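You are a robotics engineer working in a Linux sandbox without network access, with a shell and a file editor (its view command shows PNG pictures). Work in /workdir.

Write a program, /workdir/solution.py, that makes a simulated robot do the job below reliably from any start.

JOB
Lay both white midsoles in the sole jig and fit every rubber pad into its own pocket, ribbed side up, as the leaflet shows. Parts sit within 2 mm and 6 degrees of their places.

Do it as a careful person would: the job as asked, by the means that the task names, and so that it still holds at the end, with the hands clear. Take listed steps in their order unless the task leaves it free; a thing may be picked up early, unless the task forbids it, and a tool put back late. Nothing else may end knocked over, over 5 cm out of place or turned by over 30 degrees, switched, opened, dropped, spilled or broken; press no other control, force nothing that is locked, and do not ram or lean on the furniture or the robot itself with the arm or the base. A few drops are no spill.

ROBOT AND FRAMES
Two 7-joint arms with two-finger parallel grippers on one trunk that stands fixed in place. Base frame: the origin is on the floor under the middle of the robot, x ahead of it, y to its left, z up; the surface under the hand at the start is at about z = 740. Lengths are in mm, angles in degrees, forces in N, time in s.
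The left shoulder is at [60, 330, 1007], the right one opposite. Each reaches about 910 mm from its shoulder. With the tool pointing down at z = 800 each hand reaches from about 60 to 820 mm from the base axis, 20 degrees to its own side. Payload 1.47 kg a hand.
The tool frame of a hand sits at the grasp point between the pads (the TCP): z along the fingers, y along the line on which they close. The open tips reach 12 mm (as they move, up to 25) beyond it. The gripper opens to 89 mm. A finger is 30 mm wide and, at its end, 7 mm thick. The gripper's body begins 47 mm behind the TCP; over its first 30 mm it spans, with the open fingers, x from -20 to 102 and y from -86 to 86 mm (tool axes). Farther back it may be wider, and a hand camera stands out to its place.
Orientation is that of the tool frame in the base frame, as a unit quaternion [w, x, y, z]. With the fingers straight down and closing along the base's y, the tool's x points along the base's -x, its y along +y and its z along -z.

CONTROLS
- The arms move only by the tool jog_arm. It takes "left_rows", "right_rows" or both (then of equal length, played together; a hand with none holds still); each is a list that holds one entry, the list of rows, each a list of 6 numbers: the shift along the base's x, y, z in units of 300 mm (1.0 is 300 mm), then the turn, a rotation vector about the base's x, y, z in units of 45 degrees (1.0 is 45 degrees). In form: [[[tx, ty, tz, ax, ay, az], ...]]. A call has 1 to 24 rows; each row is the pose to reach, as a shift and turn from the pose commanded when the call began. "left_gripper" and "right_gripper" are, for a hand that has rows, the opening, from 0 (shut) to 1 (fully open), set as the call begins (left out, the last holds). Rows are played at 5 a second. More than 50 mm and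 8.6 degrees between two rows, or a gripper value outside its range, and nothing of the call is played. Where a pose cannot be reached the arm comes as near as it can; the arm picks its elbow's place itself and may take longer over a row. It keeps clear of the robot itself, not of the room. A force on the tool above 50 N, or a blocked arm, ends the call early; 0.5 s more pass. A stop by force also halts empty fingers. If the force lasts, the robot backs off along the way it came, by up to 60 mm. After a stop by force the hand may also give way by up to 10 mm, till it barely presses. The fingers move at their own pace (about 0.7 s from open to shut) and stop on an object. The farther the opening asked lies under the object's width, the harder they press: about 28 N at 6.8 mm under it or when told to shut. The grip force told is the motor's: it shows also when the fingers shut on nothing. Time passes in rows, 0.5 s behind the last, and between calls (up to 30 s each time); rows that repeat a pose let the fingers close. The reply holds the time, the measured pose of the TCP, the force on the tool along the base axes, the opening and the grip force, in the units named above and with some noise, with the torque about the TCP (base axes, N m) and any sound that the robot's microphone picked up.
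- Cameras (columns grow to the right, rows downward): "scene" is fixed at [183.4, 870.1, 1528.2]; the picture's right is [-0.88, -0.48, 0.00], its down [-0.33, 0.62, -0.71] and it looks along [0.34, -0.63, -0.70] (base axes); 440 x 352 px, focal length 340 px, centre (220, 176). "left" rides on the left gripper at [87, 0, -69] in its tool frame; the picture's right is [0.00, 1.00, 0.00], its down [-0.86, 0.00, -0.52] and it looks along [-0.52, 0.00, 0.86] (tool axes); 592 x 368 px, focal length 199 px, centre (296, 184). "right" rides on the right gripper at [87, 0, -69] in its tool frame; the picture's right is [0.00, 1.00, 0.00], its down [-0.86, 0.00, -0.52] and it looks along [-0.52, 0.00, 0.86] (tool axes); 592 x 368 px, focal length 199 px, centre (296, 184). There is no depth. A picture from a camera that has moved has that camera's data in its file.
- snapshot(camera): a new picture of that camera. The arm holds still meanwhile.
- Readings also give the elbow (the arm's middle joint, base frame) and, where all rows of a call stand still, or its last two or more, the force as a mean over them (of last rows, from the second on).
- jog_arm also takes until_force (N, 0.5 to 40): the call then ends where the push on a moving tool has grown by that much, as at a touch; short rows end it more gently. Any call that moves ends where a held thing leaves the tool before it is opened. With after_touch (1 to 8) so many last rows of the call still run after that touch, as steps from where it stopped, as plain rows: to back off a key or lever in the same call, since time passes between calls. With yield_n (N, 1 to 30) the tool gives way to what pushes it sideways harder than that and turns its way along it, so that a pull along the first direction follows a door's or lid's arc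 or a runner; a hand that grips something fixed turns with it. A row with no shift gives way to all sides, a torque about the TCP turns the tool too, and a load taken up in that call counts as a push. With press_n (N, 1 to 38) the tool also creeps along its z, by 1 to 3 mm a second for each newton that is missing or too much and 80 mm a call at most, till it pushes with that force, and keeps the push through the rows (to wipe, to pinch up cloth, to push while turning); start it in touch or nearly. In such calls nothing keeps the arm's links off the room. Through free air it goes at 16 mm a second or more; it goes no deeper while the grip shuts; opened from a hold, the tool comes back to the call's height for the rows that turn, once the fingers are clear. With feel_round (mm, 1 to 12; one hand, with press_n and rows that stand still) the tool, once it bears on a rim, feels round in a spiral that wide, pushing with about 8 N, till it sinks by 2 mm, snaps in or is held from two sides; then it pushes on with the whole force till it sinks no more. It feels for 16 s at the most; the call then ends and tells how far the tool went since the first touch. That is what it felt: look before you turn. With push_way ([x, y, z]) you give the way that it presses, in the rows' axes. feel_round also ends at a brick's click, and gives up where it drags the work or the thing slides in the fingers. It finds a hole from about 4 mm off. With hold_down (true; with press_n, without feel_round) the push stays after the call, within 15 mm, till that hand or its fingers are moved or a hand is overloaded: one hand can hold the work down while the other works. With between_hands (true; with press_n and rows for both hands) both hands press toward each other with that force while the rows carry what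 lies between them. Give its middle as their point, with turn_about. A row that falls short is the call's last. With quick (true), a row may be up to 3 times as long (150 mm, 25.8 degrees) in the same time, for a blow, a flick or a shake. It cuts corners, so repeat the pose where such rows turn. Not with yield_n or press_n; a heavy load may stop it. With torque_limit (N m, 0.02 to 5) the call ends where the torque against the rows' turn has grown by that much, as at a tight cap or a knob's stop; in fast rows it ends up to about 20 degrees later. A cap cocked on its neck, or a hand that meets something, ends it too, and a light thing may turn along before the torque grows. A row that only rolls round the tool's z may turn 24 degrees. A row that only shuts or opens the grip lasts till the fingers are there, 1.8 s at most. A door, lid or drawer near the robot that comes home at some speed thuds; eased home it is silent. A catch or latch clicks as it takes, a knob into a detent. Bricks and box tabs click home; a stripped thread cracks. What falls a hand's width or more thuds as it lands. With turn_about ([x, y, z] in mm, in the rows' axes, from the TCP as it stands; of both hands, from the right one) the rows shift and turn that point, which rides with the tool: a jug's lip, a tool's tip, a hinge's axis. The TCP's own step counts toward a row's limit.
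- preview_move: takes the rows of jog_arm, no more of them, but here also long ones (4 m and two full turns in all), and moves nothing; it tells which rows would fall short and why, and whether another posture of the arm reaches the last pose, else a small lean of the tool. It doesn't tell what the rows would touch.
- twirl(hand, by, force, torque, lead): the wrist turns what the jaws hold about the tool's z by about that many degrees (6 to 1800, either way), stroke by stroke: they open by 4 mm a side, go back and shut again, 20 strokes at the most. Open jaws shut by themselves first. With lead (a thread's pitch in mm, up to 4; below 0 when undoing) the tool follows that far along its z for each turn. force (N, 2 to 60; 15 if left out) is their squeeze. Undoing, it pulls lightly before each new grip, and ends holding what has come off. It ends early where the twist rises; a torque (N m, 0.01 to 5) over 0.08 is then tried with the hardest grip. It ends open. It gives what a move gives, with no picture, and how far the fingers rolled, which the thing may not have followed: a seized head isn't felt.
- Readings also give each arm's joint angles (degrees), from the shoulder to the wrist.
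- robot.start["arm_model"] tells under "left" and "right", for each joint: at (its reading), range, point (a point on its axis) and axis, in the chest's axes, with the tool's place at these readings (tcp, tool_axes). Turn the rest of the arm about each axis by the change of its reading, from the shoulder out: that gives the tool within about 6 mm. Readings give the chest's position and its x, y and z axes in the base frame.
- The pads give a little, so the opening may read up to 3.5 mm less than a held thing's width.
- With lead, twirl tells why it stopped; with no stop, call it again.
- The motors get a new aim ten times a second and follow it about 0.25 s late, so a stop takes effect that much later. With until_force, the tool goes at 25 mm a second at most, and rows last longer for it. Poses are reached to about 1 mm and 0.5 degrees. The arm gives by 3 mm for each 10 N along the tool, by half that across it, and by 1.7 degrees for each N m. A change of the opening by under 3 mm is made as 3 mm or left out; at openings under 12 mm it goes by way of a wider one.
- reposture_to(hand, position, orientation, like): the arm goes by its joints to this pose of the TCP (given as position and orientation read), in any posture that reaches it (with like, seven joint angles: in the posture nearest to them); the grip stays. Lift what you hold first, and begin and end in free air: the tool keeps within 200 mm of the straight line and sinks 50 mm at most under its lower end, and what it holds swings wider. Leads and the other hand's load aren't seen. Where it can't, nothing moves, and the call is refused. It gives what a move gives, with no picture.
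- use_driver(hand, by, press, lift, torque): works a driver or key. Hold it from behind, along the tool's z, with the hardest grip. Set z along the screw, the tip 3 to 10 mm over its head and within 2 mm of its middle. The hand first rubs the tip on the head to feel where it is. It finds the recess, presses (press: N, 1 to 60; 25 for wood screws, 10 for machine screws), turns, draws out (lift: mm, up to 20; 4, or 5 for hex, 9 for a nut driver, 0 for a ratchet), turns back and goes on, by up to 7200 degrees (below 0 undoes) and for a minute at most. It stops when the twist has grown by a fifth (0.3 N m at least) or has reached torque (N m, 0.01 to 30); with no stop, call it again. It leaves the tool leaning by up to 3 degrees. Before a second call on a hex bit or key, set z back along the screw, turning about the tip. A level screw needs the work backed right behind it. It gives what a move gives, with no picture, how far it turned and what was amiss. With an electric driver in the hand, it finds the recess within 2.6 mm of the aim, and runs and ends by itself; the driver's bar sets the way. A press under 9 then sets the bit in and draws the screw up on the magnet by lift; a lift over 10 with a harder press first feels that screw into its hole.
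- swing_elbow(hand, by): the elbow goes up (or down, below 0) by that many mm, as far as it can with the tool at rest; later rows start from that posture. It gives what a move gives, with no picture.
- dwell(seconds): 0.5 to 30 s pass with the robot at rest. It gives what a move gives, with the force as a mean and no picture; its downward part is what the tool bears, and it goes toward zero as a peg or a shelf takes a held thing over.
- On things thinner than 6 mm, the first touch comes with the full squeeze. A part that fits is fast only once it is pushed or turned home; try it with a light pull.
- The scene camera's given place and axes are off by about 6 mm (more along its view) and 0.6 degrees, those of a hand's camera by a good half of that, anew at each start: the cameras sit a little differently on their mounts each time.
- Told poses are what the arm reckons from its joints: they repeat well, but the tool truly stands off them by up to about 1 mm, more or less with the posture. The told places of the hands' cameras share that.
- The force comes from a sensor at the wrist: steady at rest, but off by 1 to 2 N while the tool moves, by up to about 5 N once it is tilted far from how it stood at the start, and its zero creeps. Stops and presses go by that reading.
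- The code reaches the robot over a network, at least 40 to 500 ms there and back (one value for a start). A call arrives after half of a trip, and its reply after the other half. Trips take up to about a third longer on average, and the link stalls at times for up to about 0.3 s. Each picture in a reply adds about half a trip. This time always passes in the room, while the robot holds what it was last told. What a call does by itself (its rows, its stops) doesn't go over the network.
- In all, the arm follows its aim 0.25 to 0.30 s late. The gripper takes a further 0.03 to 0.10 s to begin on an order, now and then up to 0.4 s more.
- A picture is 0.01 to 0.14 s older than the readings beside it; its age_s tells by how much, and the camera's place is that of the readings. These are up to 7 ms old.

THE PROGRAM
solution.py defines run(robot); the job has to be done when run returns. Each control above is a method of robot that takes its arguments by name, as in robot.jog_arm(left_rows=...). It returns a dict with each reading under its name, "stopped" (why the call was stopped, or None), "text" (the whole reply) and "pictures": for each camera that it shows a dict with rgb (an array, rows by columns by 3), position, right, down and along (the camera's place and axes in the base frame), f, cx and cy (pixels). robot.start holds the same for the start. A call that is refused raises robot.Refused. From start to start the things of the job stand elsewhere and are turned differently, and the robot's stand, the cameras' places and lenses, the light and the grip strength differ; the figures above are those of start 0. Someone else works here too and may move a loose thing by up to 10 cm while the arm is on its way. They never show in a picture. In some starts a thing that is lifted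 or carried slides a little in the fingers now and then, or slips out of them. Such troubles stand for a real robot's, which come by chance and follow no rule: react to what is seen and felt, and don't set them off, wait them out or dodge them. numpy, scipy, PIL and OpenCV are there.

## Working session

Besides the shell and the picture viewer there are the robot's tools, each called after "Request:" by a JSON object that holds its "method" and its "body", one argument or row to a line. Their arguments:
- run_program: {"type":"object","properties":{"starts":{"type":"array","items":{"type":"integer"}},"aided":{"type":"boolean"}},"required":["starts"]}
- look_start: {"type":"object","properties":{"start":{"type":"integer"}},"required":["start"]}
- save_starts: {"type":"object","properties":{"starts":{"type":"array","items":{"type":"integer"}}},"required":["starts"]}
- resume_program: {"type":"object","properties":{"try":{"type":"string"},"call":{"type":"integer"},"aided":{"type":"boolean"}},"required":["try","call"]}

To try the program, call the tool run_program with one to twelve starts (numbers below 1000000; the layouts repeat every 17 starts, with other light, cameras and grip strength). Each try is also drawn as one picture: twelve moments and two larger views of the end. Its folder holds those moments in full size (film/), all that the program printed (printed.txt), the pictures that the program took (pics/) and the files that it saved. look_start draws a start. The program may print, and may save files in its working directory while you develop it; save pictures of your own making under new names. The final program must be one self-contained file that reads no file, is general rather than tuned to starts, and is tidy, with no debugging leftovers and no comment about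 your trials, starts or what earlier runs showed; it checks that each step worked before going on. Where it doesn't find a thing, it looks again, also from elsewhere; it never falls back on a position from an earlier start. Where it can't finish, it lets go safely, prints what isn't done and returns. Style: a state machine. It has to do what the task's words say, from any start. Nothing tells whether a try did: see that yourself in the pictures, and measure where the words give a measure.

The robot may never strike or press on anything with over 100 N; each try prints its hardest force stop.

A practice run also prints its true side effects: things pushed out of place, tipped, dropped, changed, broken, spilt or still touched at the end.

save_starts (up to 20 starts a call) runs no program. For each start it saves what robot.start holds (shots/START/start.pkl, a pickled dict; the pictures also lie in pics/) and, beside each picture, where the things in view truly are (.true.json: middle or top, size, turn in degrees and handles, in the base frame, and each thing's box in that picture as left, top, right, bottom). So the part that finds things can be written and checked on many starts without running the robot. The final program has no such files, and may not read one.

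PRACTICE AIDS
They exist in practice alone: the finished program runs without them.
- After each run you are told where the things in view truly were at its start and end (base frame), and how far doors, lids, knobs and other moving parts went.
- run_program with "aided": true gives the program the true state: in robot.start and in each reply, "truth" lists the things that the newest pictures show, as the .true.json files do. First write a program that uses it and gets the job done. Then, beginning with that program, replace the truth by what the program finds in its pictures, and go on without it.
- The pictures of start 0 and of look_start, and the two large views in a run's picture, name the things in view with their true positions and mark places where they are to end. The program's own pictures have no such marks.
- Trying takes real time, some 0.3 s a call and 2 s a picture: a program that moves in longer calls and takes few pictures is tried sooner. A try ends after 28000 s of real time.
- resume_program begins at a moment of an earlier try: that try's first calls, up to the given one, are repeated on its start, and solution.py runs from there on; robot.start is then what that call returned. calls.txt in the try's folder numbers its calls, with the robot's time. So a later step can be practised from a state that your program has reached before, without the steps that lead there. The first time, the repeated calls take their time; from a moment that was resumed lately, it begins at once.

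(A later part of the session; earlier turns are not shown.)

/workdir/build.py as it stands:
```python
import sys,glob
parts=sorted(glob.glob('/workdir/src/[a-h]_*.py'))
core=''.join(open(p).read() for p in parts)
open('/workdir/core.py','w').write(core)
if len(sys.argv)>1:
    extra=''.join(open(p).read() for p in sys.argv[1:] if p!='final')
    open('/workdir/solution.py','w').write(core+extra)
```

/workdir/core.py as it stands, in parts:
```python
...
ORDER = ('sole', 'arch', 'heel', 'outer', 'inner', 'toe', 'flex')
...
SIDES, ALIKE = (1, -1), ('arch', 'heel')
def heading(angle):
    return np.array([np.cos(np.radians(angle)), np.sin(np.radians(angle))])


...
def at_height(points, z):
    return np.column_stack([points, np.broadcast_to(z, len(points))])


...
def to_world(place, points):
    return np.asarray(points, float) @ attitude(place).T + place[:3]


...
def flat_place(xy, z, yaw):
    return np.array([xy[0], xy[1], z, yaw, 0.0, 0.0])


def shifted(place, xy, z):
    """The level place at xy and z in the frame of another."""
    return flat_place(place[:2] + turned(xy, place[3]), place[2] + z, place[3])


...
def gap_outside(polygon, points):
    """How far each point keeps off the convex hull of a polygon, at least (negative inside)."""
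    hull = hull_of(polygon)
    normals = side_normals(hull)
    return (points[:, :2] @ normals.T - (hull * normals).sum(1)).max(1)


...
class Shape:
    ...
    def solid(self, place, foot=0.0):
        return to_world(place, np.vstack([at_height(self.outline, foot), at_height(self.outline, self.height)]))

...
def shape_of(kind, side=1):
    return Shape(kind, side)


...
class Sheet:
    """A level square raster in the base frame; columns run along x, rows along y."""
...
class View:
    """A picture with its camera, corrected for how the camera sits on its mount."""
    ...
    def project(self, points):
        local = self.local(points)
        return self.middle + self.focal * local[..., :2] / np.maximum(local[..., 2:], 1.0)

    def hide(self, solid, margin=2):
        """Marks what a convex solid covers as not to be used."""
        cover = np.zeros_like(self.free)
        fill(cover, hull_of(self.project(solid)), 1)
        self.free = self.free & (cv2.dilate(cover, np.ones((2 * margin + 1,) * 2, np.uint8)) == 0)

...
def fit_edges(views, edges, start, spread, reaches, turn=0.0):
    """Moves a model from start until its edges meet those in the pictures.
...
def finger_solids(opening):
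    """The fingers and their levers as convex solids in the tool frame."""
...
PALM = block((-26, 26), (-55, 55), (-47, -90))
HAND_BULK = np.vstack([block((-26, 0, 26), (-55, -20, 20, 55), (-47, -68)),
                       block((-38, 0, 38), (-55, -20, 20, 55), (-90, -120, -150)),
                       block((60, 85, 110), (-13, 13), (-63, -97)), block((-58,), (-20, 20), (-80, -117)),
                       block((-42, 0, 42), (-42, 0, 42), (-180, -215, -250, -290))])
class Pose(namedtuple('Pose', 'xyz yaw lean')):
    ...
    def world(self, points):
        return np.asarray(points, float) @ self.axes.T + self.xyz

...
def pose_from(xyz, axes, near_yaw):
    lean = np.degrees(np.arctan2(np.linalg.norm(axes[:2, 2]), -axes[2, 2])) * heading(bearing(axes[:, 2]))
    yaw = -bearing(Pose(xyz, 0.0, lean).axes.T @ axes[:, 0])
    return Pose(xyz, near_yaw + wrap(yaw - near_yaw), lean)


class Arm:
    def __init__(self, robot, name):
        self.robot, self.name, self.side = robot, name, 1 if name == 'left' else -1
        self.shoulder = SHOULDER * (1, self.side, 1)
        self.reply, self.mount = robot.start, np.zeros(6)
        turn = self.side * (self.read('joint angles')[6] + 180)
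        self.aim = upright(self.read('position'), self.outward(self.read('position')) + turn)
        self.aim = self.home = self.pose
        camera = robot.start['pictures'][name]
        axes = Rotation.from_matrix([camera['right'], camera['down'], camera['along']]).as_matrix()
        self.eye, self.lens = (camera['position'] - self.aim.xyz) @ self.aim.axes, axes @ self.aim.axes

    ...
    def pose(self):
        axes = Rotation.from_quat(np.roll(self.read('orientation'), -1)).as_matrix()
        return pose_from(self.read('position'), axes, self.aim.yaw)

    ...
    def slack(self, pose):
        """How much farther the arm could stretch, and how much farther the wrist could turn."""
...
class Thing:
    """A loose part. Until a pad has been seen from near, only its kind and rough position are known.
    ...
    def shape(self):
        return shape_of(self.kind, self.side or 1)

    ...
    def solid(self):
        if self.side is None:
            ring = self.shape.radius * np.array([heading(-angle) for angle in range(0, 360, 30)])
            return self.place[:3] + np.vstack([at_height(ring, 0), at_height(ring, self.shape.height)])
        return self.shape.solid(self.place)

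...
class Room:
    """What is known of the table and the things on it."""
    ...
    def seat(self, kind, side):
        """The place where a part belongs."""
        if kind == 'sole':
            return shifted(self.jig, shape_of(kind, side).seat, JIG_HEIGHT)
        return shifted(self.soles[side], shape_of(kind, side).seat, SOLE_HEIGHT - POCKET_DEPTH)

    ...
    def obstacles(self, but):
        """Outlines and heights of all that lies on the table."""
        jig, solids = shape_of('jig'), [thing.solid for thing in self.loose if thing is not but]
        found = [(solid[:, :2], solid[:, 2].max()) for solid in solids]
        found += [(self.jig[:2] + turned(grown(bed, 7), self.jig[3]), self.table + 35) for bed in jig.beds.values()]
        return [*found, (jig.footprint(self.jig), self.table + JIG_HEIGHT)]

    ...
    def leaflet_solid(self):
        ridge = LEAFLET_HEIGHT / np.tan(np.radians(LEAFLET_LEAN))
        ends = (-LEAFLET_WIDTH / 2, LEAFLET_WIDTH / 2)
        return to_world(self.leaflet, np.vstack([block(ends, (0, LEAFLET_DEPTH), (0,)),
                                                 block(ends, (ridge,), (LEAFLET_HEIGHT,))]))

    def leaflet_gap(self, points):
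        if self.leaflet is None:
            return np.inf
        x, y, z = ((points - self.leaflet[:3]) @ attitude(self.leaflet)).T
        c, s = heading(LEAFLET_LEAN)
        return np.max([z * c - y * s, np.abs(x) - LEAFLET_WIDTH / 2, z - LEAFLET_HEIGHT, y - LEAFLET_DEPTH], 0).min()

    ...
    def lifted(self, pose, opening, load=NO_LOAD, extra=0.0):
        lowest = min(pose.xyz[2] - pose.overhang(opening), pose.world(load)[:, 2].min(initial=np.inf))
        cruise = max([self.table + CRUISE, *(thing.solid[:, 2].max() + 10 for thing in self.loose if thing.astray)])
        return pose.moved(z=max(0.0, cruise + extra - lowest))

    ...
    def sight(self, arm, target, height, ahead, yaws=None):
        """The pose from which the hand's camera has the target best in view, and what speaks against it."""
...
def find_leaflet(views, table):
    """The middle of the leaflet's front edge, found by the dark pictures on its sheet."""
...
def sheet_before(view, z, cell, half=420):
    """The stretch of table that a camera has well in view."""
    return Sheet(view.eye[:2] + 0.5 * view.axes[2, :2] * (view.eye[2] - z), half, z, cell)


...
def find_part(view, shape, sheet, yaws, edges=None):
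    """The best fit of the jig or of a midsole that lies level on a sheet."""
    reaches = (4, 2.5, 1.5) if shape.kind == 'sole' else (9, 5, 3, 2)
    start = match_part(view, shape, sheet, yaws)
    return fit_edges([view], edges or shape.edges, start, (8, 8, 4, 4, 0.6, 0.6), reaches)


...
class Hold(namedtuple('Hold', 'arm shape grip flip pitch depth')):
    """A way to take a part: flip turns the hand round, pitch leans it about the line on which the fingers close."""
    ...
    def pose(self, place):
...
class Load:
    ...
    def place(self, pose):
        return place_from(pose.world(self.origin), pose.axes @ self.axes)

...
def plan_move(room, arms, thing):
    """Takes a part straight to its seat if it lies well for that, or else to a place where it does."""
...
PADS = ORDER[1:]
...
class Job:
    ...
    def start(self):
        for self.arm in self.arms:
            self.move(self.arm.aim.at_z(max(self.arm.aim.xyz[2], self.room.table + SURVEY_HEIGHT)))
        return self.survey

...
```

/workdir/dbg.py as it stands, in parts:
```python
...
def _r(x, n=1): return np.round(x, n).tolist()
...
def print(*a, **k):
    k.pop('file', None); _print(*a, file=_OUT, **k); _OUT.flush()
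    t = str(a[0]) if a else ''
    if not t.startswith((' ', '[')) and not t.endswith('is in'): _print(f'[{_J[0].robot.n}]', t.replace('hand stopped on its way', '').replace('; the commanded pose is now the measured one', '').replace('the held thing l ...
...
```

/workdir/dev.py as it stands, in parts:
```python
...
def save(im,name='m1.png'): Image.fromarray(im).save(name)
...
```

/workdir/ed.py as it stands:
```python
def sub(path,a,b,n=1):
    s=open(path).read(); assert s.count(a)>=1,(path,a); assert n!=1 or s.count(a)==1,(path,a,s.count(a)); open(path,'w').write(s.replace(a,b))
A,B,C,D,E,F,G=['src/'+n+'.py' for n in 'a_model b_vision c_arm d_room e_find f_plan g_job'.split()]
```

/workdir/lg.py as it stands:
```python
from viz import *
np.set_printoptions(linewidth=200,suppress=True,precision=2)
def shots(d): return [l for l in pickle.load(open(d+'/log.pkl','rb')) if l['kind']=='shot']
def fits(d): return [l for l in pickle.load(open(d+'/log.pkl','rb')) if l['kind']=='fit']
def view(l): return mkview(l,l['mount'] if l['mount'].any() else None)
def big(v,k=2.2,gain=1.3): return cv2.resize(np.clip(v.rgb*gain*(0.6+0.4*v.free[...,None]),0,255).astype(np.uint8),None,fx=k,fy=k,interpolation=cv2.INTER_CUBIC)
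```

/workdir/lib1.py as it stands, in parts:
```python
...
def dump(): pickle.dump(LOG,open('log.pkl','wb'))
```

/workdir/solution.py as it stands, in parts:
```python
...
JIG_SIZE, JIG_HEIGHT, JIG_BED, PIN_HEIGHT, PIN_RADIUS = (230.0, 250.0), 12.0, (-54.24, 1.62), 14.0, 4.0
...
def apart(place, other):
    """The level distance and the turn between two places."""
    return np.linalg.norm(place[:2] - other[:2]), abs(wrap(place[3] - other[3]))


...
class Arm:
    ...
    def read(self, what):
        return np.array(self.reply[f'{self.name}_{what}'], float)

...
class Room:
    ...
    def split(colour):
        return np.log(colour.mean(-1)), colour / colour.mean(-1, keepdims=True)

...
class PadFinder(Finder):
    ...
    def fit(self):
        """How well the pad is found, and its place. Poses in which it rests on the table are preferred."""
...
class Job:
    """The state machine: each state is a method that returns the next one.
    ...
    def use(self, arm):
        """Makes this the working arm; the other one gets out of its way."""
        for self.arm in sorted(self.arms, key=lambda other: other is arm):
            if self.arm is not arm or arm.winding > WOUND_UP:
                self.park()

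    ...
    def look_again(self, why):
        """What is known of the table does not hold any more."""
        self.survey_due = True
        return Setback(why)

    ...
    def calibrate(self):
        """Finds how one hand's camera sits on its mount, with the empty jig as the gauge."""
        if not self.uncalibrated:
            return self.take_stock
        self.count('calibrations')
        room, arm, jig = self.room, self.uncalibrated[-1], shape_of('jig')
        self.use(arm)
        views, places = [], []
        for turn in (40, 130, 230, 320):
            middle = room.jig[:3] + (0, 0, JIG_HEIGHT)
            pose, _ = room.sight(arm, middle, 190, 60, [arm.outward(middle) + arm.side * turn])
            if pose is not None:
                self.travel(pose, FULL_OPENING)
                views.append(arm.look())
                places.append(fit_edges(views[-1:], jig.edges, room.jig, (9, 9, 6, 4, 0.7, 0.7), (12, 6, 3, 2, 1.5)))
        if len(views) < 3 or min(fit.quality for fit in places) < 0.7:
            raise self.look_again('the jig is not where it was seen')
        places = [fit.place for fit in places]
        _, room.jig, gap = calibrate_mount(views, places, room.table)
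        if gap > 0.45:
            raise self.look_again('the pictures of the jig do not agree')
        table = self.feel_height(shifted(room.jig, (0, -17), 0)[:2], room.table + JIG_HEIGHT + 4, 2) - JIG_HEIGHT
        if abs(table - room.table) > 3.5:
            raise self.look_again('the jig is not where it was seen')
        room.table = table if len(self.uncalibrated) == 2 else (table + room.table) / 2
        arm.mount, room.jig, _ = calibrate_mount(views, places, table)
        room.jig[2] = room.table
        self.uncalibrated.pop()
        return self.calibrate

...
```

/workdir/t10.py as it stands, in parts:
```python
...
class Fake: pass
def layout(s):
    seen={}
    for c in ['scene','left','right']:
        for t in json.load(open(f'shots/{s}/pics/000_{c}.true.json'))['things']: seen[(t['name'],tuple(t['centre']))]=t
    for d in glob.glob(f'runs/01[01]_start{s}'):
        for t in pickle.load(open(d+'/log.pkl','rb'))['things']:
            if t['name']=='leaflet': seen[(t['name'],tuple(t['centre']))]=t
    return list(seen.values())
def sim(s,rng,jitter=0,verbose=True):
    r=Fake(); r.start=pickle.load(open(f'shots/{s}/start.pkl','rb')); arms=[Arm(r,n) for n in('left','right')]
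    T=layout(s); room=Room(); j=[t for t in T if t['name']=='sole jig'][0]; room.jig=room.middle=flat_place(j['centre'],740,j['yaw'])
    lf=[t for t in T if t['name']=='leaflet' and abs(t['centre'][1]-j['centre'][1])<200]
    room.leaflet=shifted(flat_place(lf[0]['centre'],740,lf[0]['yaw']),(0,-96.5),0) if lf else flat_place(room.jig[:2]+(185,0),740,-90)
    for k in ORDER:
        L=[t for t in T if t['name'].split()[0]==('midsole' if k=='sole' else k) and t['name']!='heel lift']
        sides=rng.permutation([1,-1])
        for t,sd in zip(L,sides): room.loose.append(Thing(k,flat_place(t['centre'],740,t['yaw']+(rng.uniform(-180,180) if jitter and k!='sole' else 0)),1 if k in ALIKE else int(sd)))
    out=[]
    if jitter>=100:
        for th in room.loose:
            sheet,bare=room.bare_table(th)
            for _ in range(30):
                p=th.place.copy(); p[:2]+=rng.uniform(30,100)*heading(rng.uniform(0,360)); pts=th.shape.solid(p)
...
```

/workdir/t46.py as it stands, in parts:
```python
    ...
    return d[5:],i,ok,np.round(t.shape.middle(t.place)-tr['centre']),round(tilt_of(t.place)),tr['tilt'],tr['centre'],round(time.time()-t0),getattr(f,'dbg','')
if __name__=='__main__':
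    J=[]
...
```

View /workdir/runs/033_start105/film.png

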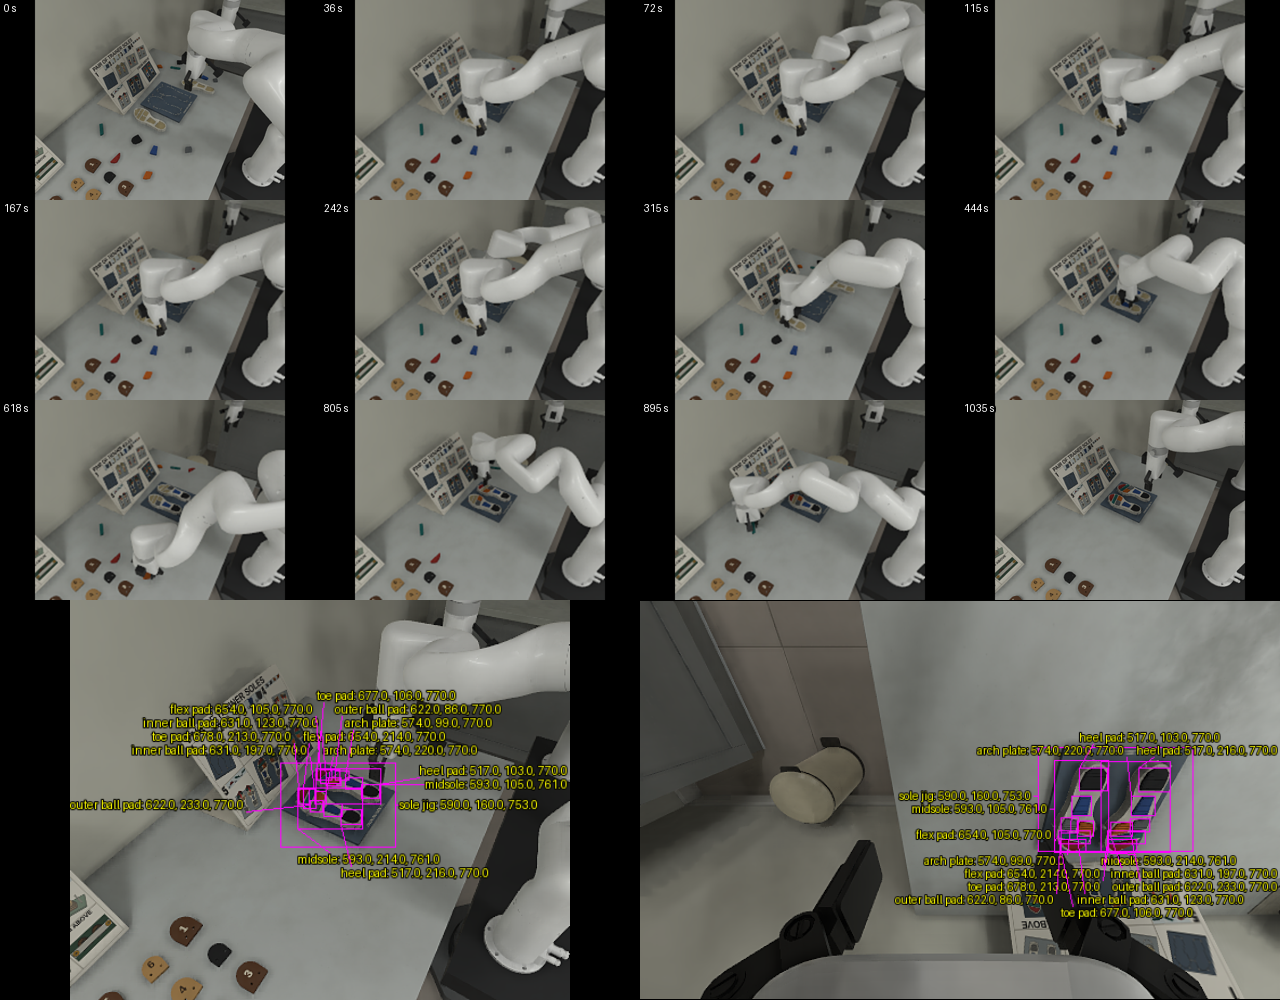

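```bash
cd /workdir && cat runs/033_start105/pics/037_right.json | tr -d '\n ' | cut -c1-400; echo; cat > t50.py <<'E'
from core import *
import json,glob,sys
from PIL import Image
np.set_printoptions(linewidth=200,suppress=True,precision=2)
def load(p):
    j=json.load(open(p.replace('.png','.json'))); rgb=np.array(Image.open(p).convert('RGB'))
    j=j.get('camera',j) if isinstance(j.get('camera'),dict) else j
    pic=dict(j,rgb=rgb); axes=Rotation.from_matrix([j['right'],j['down'],j['along']]).as_matrix()
    return View(pic,(np.array(j['position'],float),axes),np.zeros(6))
if __name__=='__main__':
    ps=sorted(glob.glob('runs/033_start105/pics/*_*.png'))[3:]
    jig=shape_of('jig'); ims=[]
    for i in (8,9,10,11,20,21,22,23,32,33,34,35):
        v=load(ps[i]); f=fit_edges([v],jig.edges,flat_place((590,160),740,-90),(9,9,6,4,0.7,0.7),(12,6,3,2,1.5))
        print(ps[i][-13:],f.place,round(f.quality,2),f.count,round(f.misfit,2),[round(fit_edges([v],[e],f.place,(0,)*6,()).quality,2) for e in jig.edges])
        if i<12:
            im=np.clip(v.rgb*1.4,0,255).astype(np.uint8).copy()
            for e in jig.edges:
                for p in v.project(to_world(f.place,at_height(e.points,e.z)))[::3]: cv2.circle(im,tuple(int(x) for x in np.round(p)),0,(255,0,0),-1)
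            ims.append(im)
    Image.fromarray(np.vstack([np.hstack(ims[:2]),np.hstack(ims[2:])])).save('m1.png')
E
python t50.py
```

```text
{"position":[539.1,154.2,942.3],"right":[-0.0547,0.9825,0.1782],"down":[0.731,-0.0821,0.6774],"along":[0.6802,0.1673,-0.7137],"f":199.0,"cx":296.0,"cy":184.0,"age_s":0.035}

037_right.png [599.9  160.71 733.97 -89.99   0.27   0.1 ] 0.98 490 0.03 [0.86, 1.0, 1.0]
040_right.png [591.62 155.56 731.42 -90.     0.17  -0.13] 0.94 698 0.07 [0.81, 0.98, 0.93]
042_right.png [586.51 164.65 732.24 -89.92  -0.12   0.16] 0.91 698 0.08 [0.8, 0.98, 0.88]
045_right.png [595.27 168.57 734.88 -89.9    0.08   0.25] 0.96 508 0.04 [0.72, 0.98, 1.0]
083_right.png [599.71 160.73 733.97 -90.02   0.27   0.14] 0.98 486 0.03 [0.84, 1.0, 1.0]
085_right.png [591.74 155.36 731.46 -89.97   0.19  -0.15] 0.94 698 0.07 [0.81, 0.98, 0.93]
088_right.png [586.38 164.56 732.03 -89.92  -0.17   0.11] 0.92 698 0.08 [0.8, 0.97, 0.91]
090_right.png [595.11 168.52 734.7  -89.87   0.11   0.22] 0.95 505 0.04 [0.72, 0.98, 0.99]
122_right.png [599.77 160.71 734.07 -89.98   0.3    0.14] 0.98 514 0.04 [0.84, 1.0, 1.0]
124_right.png [589.84 153.77 732.68 -89.93   0.08  -0.14] 0.98 616 0.05 [0.77, 0.99, 0.98]
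126_right.png [584.61 162.98 732.64 -89.93  -0.14   0.09] 0.96 596 0.06 [0.8, 0.99, 1.0]
129_right.png [594.69 168.62 734.84 -89.87   0.09   0.24] 0.95 501 0.05 [0.74, 0.96, 0.99]
```

```bash
cd /workdir && cat > t51.py <<'E'
from t50 import *
import time
ps=sorted(glob.glob('runs/033_start105/pics/*_*.png'))[3:]
jig=shape_of('jig')
for k in (0,12,24):
    vs=[load(p) for p in ps[k:k+8]]
    for v in sorted(vs,key=lambda v:abs(v.eye[1])):
        f=find_part(v,jig,sheet_before(v,752,2.5),range(0,360,4))
        if f.quality>0.7 and f.count>150: break
    st=flat_place(f.place,740,f.place[3]); print('survey',f.place,f.quality)
    for p in ps[k+8:k+12]:
        v=load(p); f=fit_edges([v],jig.edges,st,(9,9,6,4,0.7,0.7),(12,6,3,2,1.5)); t0=time.time()
        g=find_part(v,jig,Sheet(st,220,752,2.5),st[3]+np.arange(-4,5,2))
        print('  ',f.place[:4],round(f.quality,2),'|',g.place[:4],round(g.quality,2),round(time.time()-t0,2))
E
python t51.py
```

```text
survey [598.48 157.37 734.21 270.13   0.21  -0.24] 0.9476635514018692
   [599.94 160.71 733.97 270.01] 0.98 | [599.91 160.71 734.   270.01] 0.98 0.15
   [591.63 155.56 731.42 270.  ] 0.94 | [591.63 155.57 731.5  270.  ] 0.94 0.13
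   [586.52 164.65 732.24 270.08] 0.92 | [586.52 164.65 732.31 270.08] 0.92 0.13
   [595.29 168.57 734.89 270.11] 0.95 | [595.27 168.56 734.93 270.1 ] 0.96 0.14
survey [588.99 160.71 739.8  270.22  -0.01  -0.03] 0.9623733719247467
   [599.71 160.73 733.98 269.98] 0.98 | [599.73 160.73 734.01 269.98] 0.98 0.14
   [591.74 155.36 731.47 270.03] 0.94 | [591.74 155.37 731.54 270.03] 0.94 0.12
   [586.38 164.56 732.03 270.08] 0.92 | [586.39 164.57 732.11 270.08] 0.92 0.13
   [595.11 168.52 734.7  270.13] 0.95 | [595.11 168.51 734.75 270.12] 0.95 0.13
survey [588.57 160.63 740.13 270.24  -0.04  -0.16] 0.9564516129032258
   [599.76 160.71 734.08 270.02] 0.98 | [599.78 160.71 734.1  270.02] 0.98 0.15
   [589.84 153.77 732.68 270.07] 0.98 | [589.83 153.77 732.74 270.07] 0.98 0.12
   [584.61 162.98 732.65 270.07] 0.96 | [584.61 162.98 732.68 270.07] 0.96 0.14
   [594.69 168.63 734.84 270.13] 0.95 | [594.69 168.61 734.89 270.13] 0.95 0.15
```

```bash
cd /workdir && sed -n '35,41p;69,75p;101,109p' runs/033_start105/calls.txt | cut -c1-250; ls runs/033_start105/
```

```text
35 77.0 s snapshot
36 78.5 s jog_arm
37 83.5 s jog_arm
38 84.9 s jog_arm
39 87.4 s reposture_to
40 91.1 s jog_arm
41 91.4 s snapshot
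69 160.3 s snapshot
70 161.8 s jog_arm
71 166.7 s jog_arm
72 168.2 s jog_arm
73 171.3 s reposture_to
74 175.2 s jog_arm
75 175.6 s snapshot
101 241.9 s snapshot
102 244.9 s jog_arm
103 248.5 s jog_arm
104 249.9 s jog_arm
105 254.8 s jog_arm
106 256.1 s jog_arm
107 259.3 s reposture_to
108 262.8 s jog_arm
109 263.2 s snapshot
calls.txt
film
film.png
pics
printed.txt
solution.py
```

```bash
cd /workdir && cat > stop.py <<'E'

def _ts(self): return self.finish
Job.take_stock = _ts
_fp = find_part
def find_part(view, *a, **k):
    f = _fp(view, *a, **k); print('find_part', _r(view.eye), _r(f.place), round(f.quality, 2), f.count); return f
_fe2 = fit_edges
def fit_edges(views, edges, start, *a, **k):
    f = _fe2(views, edges, start, *a, **k)
    if a[1][0] == 12: print('cal', _r(f.place), round(f.quality, 2), f.count)
    return f
E
cp solution.py bak/final_033.py; python build.py dbg.py stop.py
```

```text
(no output)
```

Request:
{"method": "run_program", "body": {
  "starts": [105],
  "aided": true
}}

```text
start 105: the program ran to its end; ended at 152 s after 62 calls; force stops 0; side effects: none; picture: runs/034_start105/film.png
truly, at the start (base frame, mm): sole jig middle [590.0, 160.0, 753.0], turned -90.0 degrees; midsole middle [608.0, 340.0, 749.0], turned -94.0 degrees; heel pad middle [595.0, 474.0, 745.0], turned 156.0 degrees; arch plate middle [489.0, 475.0, 745.0], turned 17.0 degrees; inner ball pad middle [812.0, -92.0, 745.0], turned 128.0 degrees; outer ball pad middle [355.0, 389.0, 745.0], turned 25.0 degrees; flex pad middle [710.0, -132.0, 745.0], turned 2.0 degrees; toe pad middle [613.0, 601.0, 745.0], turned 69.0 degrees; midsole middle [497.0, -30.0, 749.0], turned -86.0 degrees; heel pad middle [713.0, -208.0, 745.0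], turned -59.0 degrees; arch plate middle [494.0, -136.0, 745.0], turned -95.0 degrees; inner ball pad middle [448.0, 589.0, 745.0], turned -67.0 degrees; outer ball pad middle [425.0, -147.0, 745.0], turned 134.0 degrees; flex pad middle [785.0, 516.0, 745.0], turned 152.0 degrees; toe pad middle [608.0, -170.0, 745.0], turned -93.0 degrees
truly, at the end (base frame, mm): sole jig middle [590.0, 160.0, 753.0], turned -90.0 degrees; midsole middle [608.0, 340.0, 749.0], turned -94.0 degrees; heel pad middle [595.0, 474.0, 745.0], turned 156.0 degrees; arch plate middle [489.0, 475.0, 745.0], turned 17.0 degrees; inner ball pad middle [812.0, -92.0, 745.0], turned 128.0 degrees; outer ball pad middle [355.0, 389.0, 745.0], turned 25.0 degrees; flex pad middle [710.0, -132.0, 745.0], turned 2.0 degrees; toe pad middle [613.0, 601.0, 745.0], turned 69.0 degrees; midsole middle [497.0, -30.0, 749.0], turned -86.0 degrees; heel pad middle [713.0, -208.0, 745.0], turned -59.0 degrees; arch plate middle [494.0, -136.0, 745.0], turned -95.0 degrees; inner ball pad middle [448.0, 589.0, 745.0], turned -67.0 degrees; outer ball pad middle [425.0, -147.0, 745.0], turned 134.0 degrees; flex pad middle [785.0, 516.0, 745.0], turned 152.0 degrees; toe pad middle [608.0, -170.0, 745.0], turned -93.0 degrees
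[26] find_part
[29] cal
[31] cal
[33] cal
[35] cal
[43] cal
[45] cal
[47] cal
[49] cal
[62] Not done: sole +1, sole -1, arch +1, arch -1, heel +1, heel -1, outer +1, outer -1, inner +1, inner -1, toe +1, toe -1, flex +1, flex -1
```

```bash
cd /workdir && grep -v "^\[" runs/034_start105/full.txt | cut -c1-150 | head -20; cat > t52.py <<'E'
from t50 import *
from lg import shots
L=shots('runs/034_start105'); l=L[8]; r=l['reply']
R=Rotation.from_quat(np.roll(r['right_orientation'],-1)).as_matrix(); eye=(l['told'][0]-r['right_position'])@R; lens=l['told'][1]@R
def hidden(p):
    v=load(p); ax=(lens.T@v.axes).T; xyz=v.eye-ax@eye
    for s in (*finger_solids(88.9),PALM): v.hide(s@ax.T+xyz,7)
    return v
ps=sorted(glob.glob('runs/033_start105/pics/*_*.png'))[3:]
jig=shape_of('jig')
for k in (0,12,24):
    vs=[hidden(p) for p in ps[k:k+8]]
    for v in sorted(vs,key=lambda v:abs(v.eye[1])):
        f=find_part(v,jig,sheet_before(v,752,2.5),range(0,360,4)); print('survey',v.eye,f.place,f.quality,f.count)
        if f.quality>0.7 and f.count>150: break
    st=flat_place(f.place,740,f.place[3])
    for p in ps[k+8:k+12]:
        v=hidden(p); f=fit_edges([v],jig.edges,st,(9,9,6,4,0.7,0.7),(12,6,3,2,1.5))
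        g=find_part(v,jig,Sheet(st,220,752,2.5),st[3]+np.arange(-4,5,2))
        print('  ',f.place[:4],round(f.quality,2),'|',g.place[:4],round(g.quality,2))
E
python t52.py
```

```text
      swing_elbow [72.2, -18.7, -39.5, 116.8, -12.0, 78.0, -143.2] 5.2
      reposture_to [-8.2, -4.1, -10.3, 124.4, -0.6, 59.6, -139.7] 10.9
      swing_elbow [41.2, -24.0, -23.3, 127.1, -9.5, 75.4, -157.9] 13.9
     keys ['stopped', 'text', 'taken', 'truth', 'pictures']
      reposture_to [-3.1, -4.0, -15.2, 124.2, -1.1, 59.7, -139.3] 31.9
find_part [573.9, 93.6, 1104.2] [589.0, 160.9, 740.6, 270.1, 0.0, -0.1] 0.97 565
cal [599.9, 161.0, 733.8, 270.0, 0.4, 0.2] 0.97 509
cal [590.1, 152.9, 732.7, 270.1, 0.1, -0.3] 0.99 588
cal [583.6, 162.2, 732.6, 270.0, -0.5, -0.1] 0.97 575
cal [593.8, 168.6, 734.6, 270.2, -0.1, 0.3] 0.95 501
     STOPTEXT 37 stopped in row 14 (right hand): the force on the tool changed by as much as was asked; the commanded pose now lies on the row's line,
     touch [574.1, 160.5, 776.7] f [-0.1, -0.1, 0.7] w 0.0 
      reposture_to [-15.5, -4.2, -2.9, 124.6, -0.1, 59.3, 139.8] 91.6
cal [588.9, 160.3, 739.2, 270.1, 0.1, 0.1] 0.98 590
cal [590.4, 158.4, 739.4, 270.3, -0.2, 0.1] 0.95 590
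cal [591.7, 160.5, 739.4, 270.1, -0.1, -0.2] 0.98 592
cal [590.2, 161.6, 739.3, 270.1, 0.1, -0.1] 0.97 602
      swing_elbow [46.5, 26.4, -31.3, 102.1, 16.2, 55.9, 130.8] 112.1
     STOPTEXT 53 stopped in row 14 (left hand): the force on the tool changed by as much as was asked; the commanded pose now lies on the row's line, 
     touch [573.7, 159.9, 776.6] f [-0.3, -0.3, 0.4] w 0.0 
survey [ 574.8  -93.9 1102.9] [598.48 157.37 734.21 270.13   0.21  -0.24] 0.9476635514018692 535
   [599.94 160.71 733.97 270.01] 0.98 | [599.91 160.71 734.   270.01] 0.98
   [591.63 155.56 731.43 270.  ] 0.97 | [591.61 155.57 731.5  270.  ] 0.98
   [586.52 164.65 732.25 270.08] 0.96 | [586.53 164.65 732.31 270.09] 0.96
   [595.29 168.57 734.89 270.11] 0.95 | [595.27 168.56 734.93 270.1 ] 0.96
survey [ 531.2  111.  1103.7] [588.99 160.71 739.8  270.22  -0.01  -0.03] 0.9623733719247467 691
   [599.71 160.73 733.98 269.98] 0.98 | [599.73 160.73 734.01 269.98] 0.98
   [591.74 155.36 731.47 270.03] 0.97 | [591.73 155.37 731.54 270.03] 0.97
   [586.39 164.56 732.03 270.09] 0.96 | [586.4  164.56 732.1  270.09] 0.96
   [595.11 168.52 734.7  270.13] 0.95 | [595.11 168.51 734.75 270.12] 0.95
survey [ 548.9   73.6 1103.5] [588.57 160.63 740.13 270.24  -0.04  -0.16] 0.9564516129032258 620
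   [599.76 160.71 734.08 270.02] 0.98 | [599.78 160.71 734.1  270.02] 0.98
   [589.84 153.77 732.68 270.08] 0.99 | [589.84 153.78 732.74 270.08] 0.99
   [584.63 162.99 732.65 270.05] 0.97 | [584.62 162.99 732.69 270.06] 0.97
   [594.69 168.63 734.84 270.13] 0.95 | [594.69 168.61 734.89 270.13] 0.95
```

```bash
cd /workdir && cat >> t52.py <<'E'
print()
for k in (0,12,24):
    vs=[hidden(p) for p in ps[k:k+8]]
    print('leaflet',find_leaflet([v for v in vs if v.eye[0]>480],740))
    for p in ps[k+8:k+12]:
        v=load(p); ax=(lens.T@v.axes).T; xyz=v.eye-ax@eye; print(p[-13:],pose_from(xyz,ax,0), json.load(open(p.replace('.png','.json')))['age_s'])
print([ (l['reply']['right_position'],l['leaflet']) for l in L[8:12]])
E
python t52.py | tail -17 | cut -c1-400
```

```text
leaflet (array([760. , 178.5, 740. , -85.5,   0. ,   0. ]), np.float64(0.66898591762408))
037_right.png Pose(xyz=array([636.37, 167.86, 895.06]), yaw=np.float64(1.9663437746854981), lean=array([11.72, 10.67])) 0.035
040_right.png Pose(xyz=array([615.62, 145.47, 861.9 ]), yaw=np.float64(-88.10033215231346), lean=array([11.91, 11.14])) 0.035
042_right.png Pose(xyz=array([589.7 , 174.29, 861.62]), yaw=np.float64(172.01269927151418), lean=array([12.2 , 10.74])) 0.019
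045_right.png Pose(xyz=array([614.68, 192.75, 895.75]), yaw=np.float64(82.03081261271927), lean=array([11.99, 10.49])) 0.045
leaflet (array([760. , 178.5, 740. , -85. ,   0. ,   0. ]), np.float64(0.6462702247053953))
083_right.png Pose(xyz=array([636.74, 169.4 , 894.66]), yaw=np.float64(1.8821122523960128), lean=array([12.03, 10.68])) 0.036
085_right.png Pose(xyz=array([615.44, 146.46, 861.65]), yaw=np.float64(-88.03528981127928), lean=array([12.09, 11.  ])) 0.022
088_right.png Pose(xyz=array([589.33, 174.87, 861.51]), yaw=np.float64(172.07557554541336), lean=array([12.16, 10.89])) 0.016
090_right.png Pose(xyz=array([614.89, 193.89, 894.94]), yaw=np.float64(82.10191165431212), lean=array([12.14, 10.63])) 0.016
leaflet (array([758.5, 180. , 740. , -86.5,   0. ,   0. ]), np.float64(0.663206311642107))
122_right.png Pose(xyz=array([624.81, 173.41, 894.82]), yaw=np.float64(2.7859131720119024), lean=array([11.74, 10.71])) 0.024
124_right.png Pose(xyz=array([588.79, 136.26, 873.69]), yaw=np.float64(-87.00622035235173), lean=array([-0.04,  0.21])) 0.028
126_right.png Pose(xyz=array([562.75, 164.88, 873.72]), yaw=np.float64(173.01818022702997), lean=array([0.01, 0.22])) 0.044
129_right.png Pose(xyz=array([602.79, 197.8 , 894.94]), yaw=np.float64(82.92089693342291), lean=array([11.88, 11.02])) 0.025
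[([626.6, 172.7, 895.3], array([760. , 178.5, 740. , -85. ,   0. ,   0. ])), ([590.7, 135.7, 875.0], array([760. , 178.5, 740. , -85. ,   0. ,   0. ])), ([563.8, 163.9, 874.9], array([760. , 178.5, 740. , -85. ,   0. ,   0. ])), ([604.4, 197.6, 895.4], array([760. , 178.5, 740. , -85. ,   0. ,   0. ]))]
```

```bash
cd /workdir && cat > t53.py <<'E'
exec(open('t52.py').read().split("for k in (0,12,24)")[0])
for k in (0,12):
  for xy in ((601,156),(600,155),(603,157),(575,175)):
    st=flat_place(xy,740,270.1); o=[]
    for p in ps[k+8:k+12]:
        v=hidden(p); f=fit_edges([v],jig.edges,st,(9,9,6,4,0.7,0.7),(12,6,3,2,1.5))
        g=find_part(v,jig,Sheet(st,220,752,2.5),st[3]+np.arange(-4,5,4))
        o.append((round(f.quality,2),round(g.quality,2)))
    print(k,xy,o)
E
python t53.py; python - <<'E'
from ed import *
sub(G,'''                places.append(fit_edges(views[-1:], jig.edges, room.jig, (9, 9, 6, 4, 0.7, 0.7), (12, 6, 3, 2, 1.5)))
        if len(views) < 3 or min(fit.quality for fit in places) < 0.7:
            raise self.look_again('the jig is not where it was seen')
        places = [fit.place for fit in places]
''','''        sheet = Sheet(middle, 220, middle[2], 2.5)
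        fits = [find_part(view, shape_of('jig'), sheet, room.jig[3] + np.array([-4, 0, 4])) for view in views]
        if len(fits) < 3 or any(fit.quality < 0.7 or apart(fit.place, room.jig)[0] > 35 for fit in fits):
            raise self.look_again('the jig is not where it was seen')
        places = [fit.place for fit in fits]
''')
sub(G,'''        room, arm, jig = self.room, self.uncalibrated[-1], shape_of('jig')
        self.use(arm)
        views, places = [], []
        for turn in (40, 130, 230, 320):
            middle = room.jig[:3] + (0, 0, JIG_HEIGHT)
''','''        room, arm = self.room, self.uncalibrated[-1]
        self.use(arm)
        views, middle = [], room.jig[:3] + (0, 0, JIG_HEIGHT)
        for turn in (40, 130, 230, 320):
''')
sub(G,'''        if abs(table - room.table) > 3.5:
            raise self.look_again('the jig is not where it was seen')''','''        if abs(table - room.table) > 3.5:
            raise self.look_again('the jig is not felt where it was seen')''')
E
python build.py final; sed -n '/def calibrate(self)/,/def take_stock/p' solution.py
```

```text
0 (601, 156) [(0.98, 0.98), (0.97, 0.98), (0.39, 0.96), (0.95, 0.96)]
0 (600, 155) [(0.98, 0.98), (0.97, 0.98), (0.46, 0.96), (0.95, 0.96)]
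0 (603, 157) [(0.98, 0.98), (0.97, 0.98), (0.47, 0.96), (0.95, 0.96)]
0 (575, 175) [(0.31, 0.98), (0.18, 0.98), (0.44, 0.96), (0.28, 0.96)]
12 (601, 156) [(0.98, 0.98), (0.97, 0.97), (0.35, 0.96), (0.95, 0.95)]
12 (600, 155) [(0.98, 0.98), (0.97, 0.97), (0.47, 0.96), (0.95, 0.95)]
12 (603, 157) [(0.98, 0.98), (0.97, 0.97), (0.46, 0.96), (0.95, 0.95)]
12 (575, 175) [(0.31, 0.98), (0.14, 0.97), (0.46, 0.96), (0.26, 0.95)]
    def calibrate(self):
        """Finds how one hand's camera sits on its mount, with the empty jig as the gauge."""
        if not self.uncalibrated:
            return self.take_stock
        self.count('calibrations')
        room, arm = self.room, self.uncalibrated[-1]
        self.use(arm)
        views, middle = [], room.jig[:3] + (0, 0, JIG_HEIGHT)
        for turn in (40, 130, 230, 320):
            pose, _ = room.sight(arm, middle, 190, 60, [arm.outward(middle) + arm.side * turn])
            if pose is not None:
                self.travel(pose, FULL_OPENING)
                views.append(arm.look())
        sheet = Sheet(middle, 220, middle[2], 2.5)
        fits = [find_part(view, shape_of('jig'), sheet, room.jig[3] + np.array([-4, 0, 4])) for view in views]
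        if len(fits) < 3 or any(fit.quality < 0.7 or apart(fit.place, room.jig)[0] > 35 for fit in fits):
            raise self.look_again('the jig is not where it was seen')
        places = [fit.place for fit in fits]
        _, room.jig, gap = calibrate_mount(views, places, room.table)
        if gap > 0.45:
            raise self.look_again('the pictures of the jig do not agree')
        table = self.feel_height(shifted(room.jig, (0, -17), 0)[:2], room.table + JIG_HEIGHT + 4, 2) - JIG_HEIGHT
        if abs(table - room.table) > 3.5:
            raise self.look_again('the jig is not felt where it was seen')
        room.table = table if len(self.uncalibrated) == 2 else (table + room.table) / 2
        arm.mount, room.jig, _ = calibrate_mount(views, places, table)
        room.jig[2] = room.table
        self.uncalibrated.pop()
        return self.calibrate

    def take_stock(self):
```

```bash
cd /workdir && cat > t54.py <<'E'
# moved pads: which have no plan?
from t10 import *
import core
def mk(s,rng):
    r=Fake(); r.start=pickle.load(open(f'shots/{s}/start.pkl','rb')); arms=[Arm(r,n) for n in('left','right')]
    T=layout(s); room=Room(); j=[t for t in T if t['name']=='sole jig'][0]; room.jig=room.middle=flat_place(j['centre'],740,j['yaw'])
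    lf=[t for t in T if t['name']=='leaflet' and abs(t['centre'][1]-j['centre'][1])<200]
    room.leaflet=shifted(flat_place(lf[0]['centre'],740,lf[0]['yaw']),(0,-96.5),0) if lf else flat_place(room.jig[:2]+(185,0),740,-90)
    for k in PADS:
        L=[t for t in T if t['name'].split()[0]==k and t['name']!='heel lift']
        for t,sd in zip(L,rng.permutation([1,-1])): room.loose.append(Thing(k,flat_place(t['centre'],740,t['yaw']),1 if k in ALIKE else int(sd)))
    room.soles={sd:room.seat('sole',sd) for sd in SIDES}; room.fitted={('sole',1),('sole',-1)}
    return room,arms
if __name__=='__main__':
    rng=np.random.default_rng(int(sys.argv[1])); bad=[]; n=0
    for s in range(17):
        room,arms=mk(s,rng); allp=list(room.loose)
        for th in allp:
            home=th.place.copy(); room.loose=[t for t in allp if ORDER.index(t.kind)>=ORDER.index(th.kind)]
            ob=[o for o,_ in room.obstacles(th)]+[room.leaflet_solid()[:,:2]]
            for rep in range(3):
                for _ in range(40):
                    p=home.copy(); p[:2]+=rng.uniform(50,100)*heading(rng.uniform(0,360)); p[3]+=rng.uniform(-15,15); pts=th.shape.solid(p)
                    if min(gap_outside(o,pts).min() for o in ob)>8 and pts[:,0].min()>200 and pts[:,0].max()<970 and pts[:,1].min()>room.jig[1]-440: break
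                else: continue
                n+=1; th.place=p
                if p[0]<730 and p[0]>330: continue
                sg=min((room.sight(a,p[:3]+(0,0,10),120,20) for a in arms),key=lambda x:x[1])[0]
                pl=plan_move(room,arms,th)
                if pl is None or sg is None:
                    bad.append((s,th.kind,th.side,p)); print(s,th.kind,p[[0,1,3]],'gap %.0f'%gap_outside(ob[-1],pts).min(),'dist %.0f'%min(np.linalg.norm(p[:2]-a.shoulder[:2]) for a in arms),'NOSIGHT' if sg is None else '','NOPLAN' if pl is None else '',flush=True)
            th.place=home
    print(len(bad),'of',n); pickle.dump(bad,open(f'bad{sys.argv[1]}.pkl','wb'))
E
(timeout 570 python t54.py 1 > b1.txt 2>&1 &  timeout 570 python t54.py 2 > b2.txt 2>&1; wait); cat b1.txt b2.txt | cut -c1-90
```

```text
0 inner [ 859.  -91. -120.] gap 22 dist 834  NOPLAN
5 heel [ 937. -423.  -92.] gap 193 dist 882  NOPLAN
5 heel [ 930. -400.  -67.] gap 163 dist 873  NOPLAN
6 flex [896. 436. 161.] gap 77 dist 843  NOPLAN
7 outer [916. 269. 151.] gap 28 dist 859  NOPLAN
8 inner [879. 391. -32.] gap 9 dist 821  NOPLAN
9 outer [ 832. -220. -149.] gap 20 dist 780  NOPLAN
12 inner [801. 236. -79.] gap 12 dist 747  NOPLAN
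14 arch [938. 256. -31.] gap 18 dist 881  NOPLAN
14 arch [927. 256. -39.] gap 18 dist 870  NOPLAN
14 arch [936. 250. -20.] gap 12 dist 880  NOPLAN
14 flex [933. 389. -28.] gap 160 dist 875  NOPLAN
12 of 612
0 inner [ 931. -188. -124.] gap 120 dist 883  NOPLAN
2 toe [ 944. -126. -144.] gap 22 dist 907  NOPLAN
4 inner [883. 212. -37.] gap 16 dist 831  NOPLAN
4 inner [849. 219. -21.] gap 19 dist 797  NOPLAN
6 flex [920. 453. 160.] gap 93 dist 869  NOPLAN
8 inner [903. 402. -29.] gap 14 dist 846  NOPLAN
11 inner [ 850. -274.  118.] gap 9 dist 792  NOPLAN
11 inner [ 940. -384.  132.] gap 118 dist 881  NOPLAN
13 inner [940. 312. -26.] gap 29 dist 880  NOPLAN
14 arch [934. 259. -35.] gap 21 dist 877  NOPLAN
16 toe [845. 351.  21.] gap 35 dist 786  NOPLAN
16 toe [842. 321.   4.] gap 9 dist 783  NOPLAN
12 of 612
```

```bash
cd /workdir && cat > t55.py <<'E'
from t54 import *
bad=pickle.load(open('bad1.pkl','rb'))+pickle.load(open('bad2.pkl','rb'))
for s,k,sd,p in bad:
    room,arms=mk(s,np.random.default_rng(0)); th=Thing(k,p,sd); room.loose=[th]; best=[]
    for arm in arms:
      if np.linalg.norm(p[:2]-arm.shoulder[:2])>920: continue
      for pitch,grip,flip,sign in product(range(0,71,5),th.shape.grips,(0,180),(-1,1)):
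        h=Hold(arm,th.shape,grip,flip,sign*pitch,8.0); g=h.pose(p); up=room.lifted(g,h.opening)
        reach=min(min(arm.slack(g)),min(arm.slack(up)))
        if reach<-25: continue
        lf=room.leaflet_gap(g.world(np.vstack([HAND_BULK,*finger_solids(h.opening)]))); z=g.world(HAND_BULK)[:,2].min()-740
        best.append((min(reach,lf-3,z-10),reach,lf,z,sign*pitch,grip.skew))
    print(s,k,p[:2],np.array(max(best)) if best else None)
E
python t55.py
```

```text
0 inner [859. -91.] [  7.  27.  10.  17. -60.  24.]
5 heel [ 937. -423.] [-12. -12.  95.   7. -65.  13.]
5 heel [ 930. -400.] [ -1.  -1.  91.  16. -60.   4.]
6 flex [896. 436.] [  3.   3.  75.  17. -60.   0.]
7 outer [916. 269.] [  3.   9.   6.  17. -60.  27.]
8 inner [879. 391.] [-11.  52.  -8.   7. -65.   0.]
9 outer [ 832. -220.] [  4.   8.   7.  17. -60.   0.]
12 inner [801. 236.] [  3.  39.   6.  17. -60.   0.]
14 arch [938. 256.] [-10. -10.  -5.   7. -65.   0.]
14 arch [927. 256.] [ -5.   1.  -2.   7. -65.   3.]
14 arch [936. 250.] [-13. -10. -10.  -3. -70.   7.]
14 flex [933. 389.] [  0.   0. 120.  17. -60.   0.]
0 inner [ 931. -188.] [ -6.  -6.  58.   7. -65.  12.]
2 toe [ 944. -126.] None
4 inner [883. 212.] [ -6.  -2.  -3.   7. -65.  19.]
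4 inner [849. 219.] [ -3.   8.   1.   7. -65.   0.]
6 flex [920. 453.] [  4.   4.  19.  15. -60.  26.]
8 inner [903. 402.] [-11.  28.  -8.   7. -65.  24.]
11 inner [ 850. -274.] [ -7.  -5.  -4.   7. -65.   7.]
11 inner [ 940. -384.] [ -5.  -5.  73.   7. -65.   0.]
13 inner [940. 312.] [ -6.  -3.  -3.   7. -65.  24.]
14 arch [934. 259.] [ -7.  -2.  -4.   7. -65.   3.]
16 toe [845. 351.] [  6.  63.   9.  17. -60.  25.]
16 toe [842. 321.] [-10. 101.  -7.   7. -65.  15.]
```

```bash
cd /workdir && python build.py dbg.py
```

```text
(no output)
```

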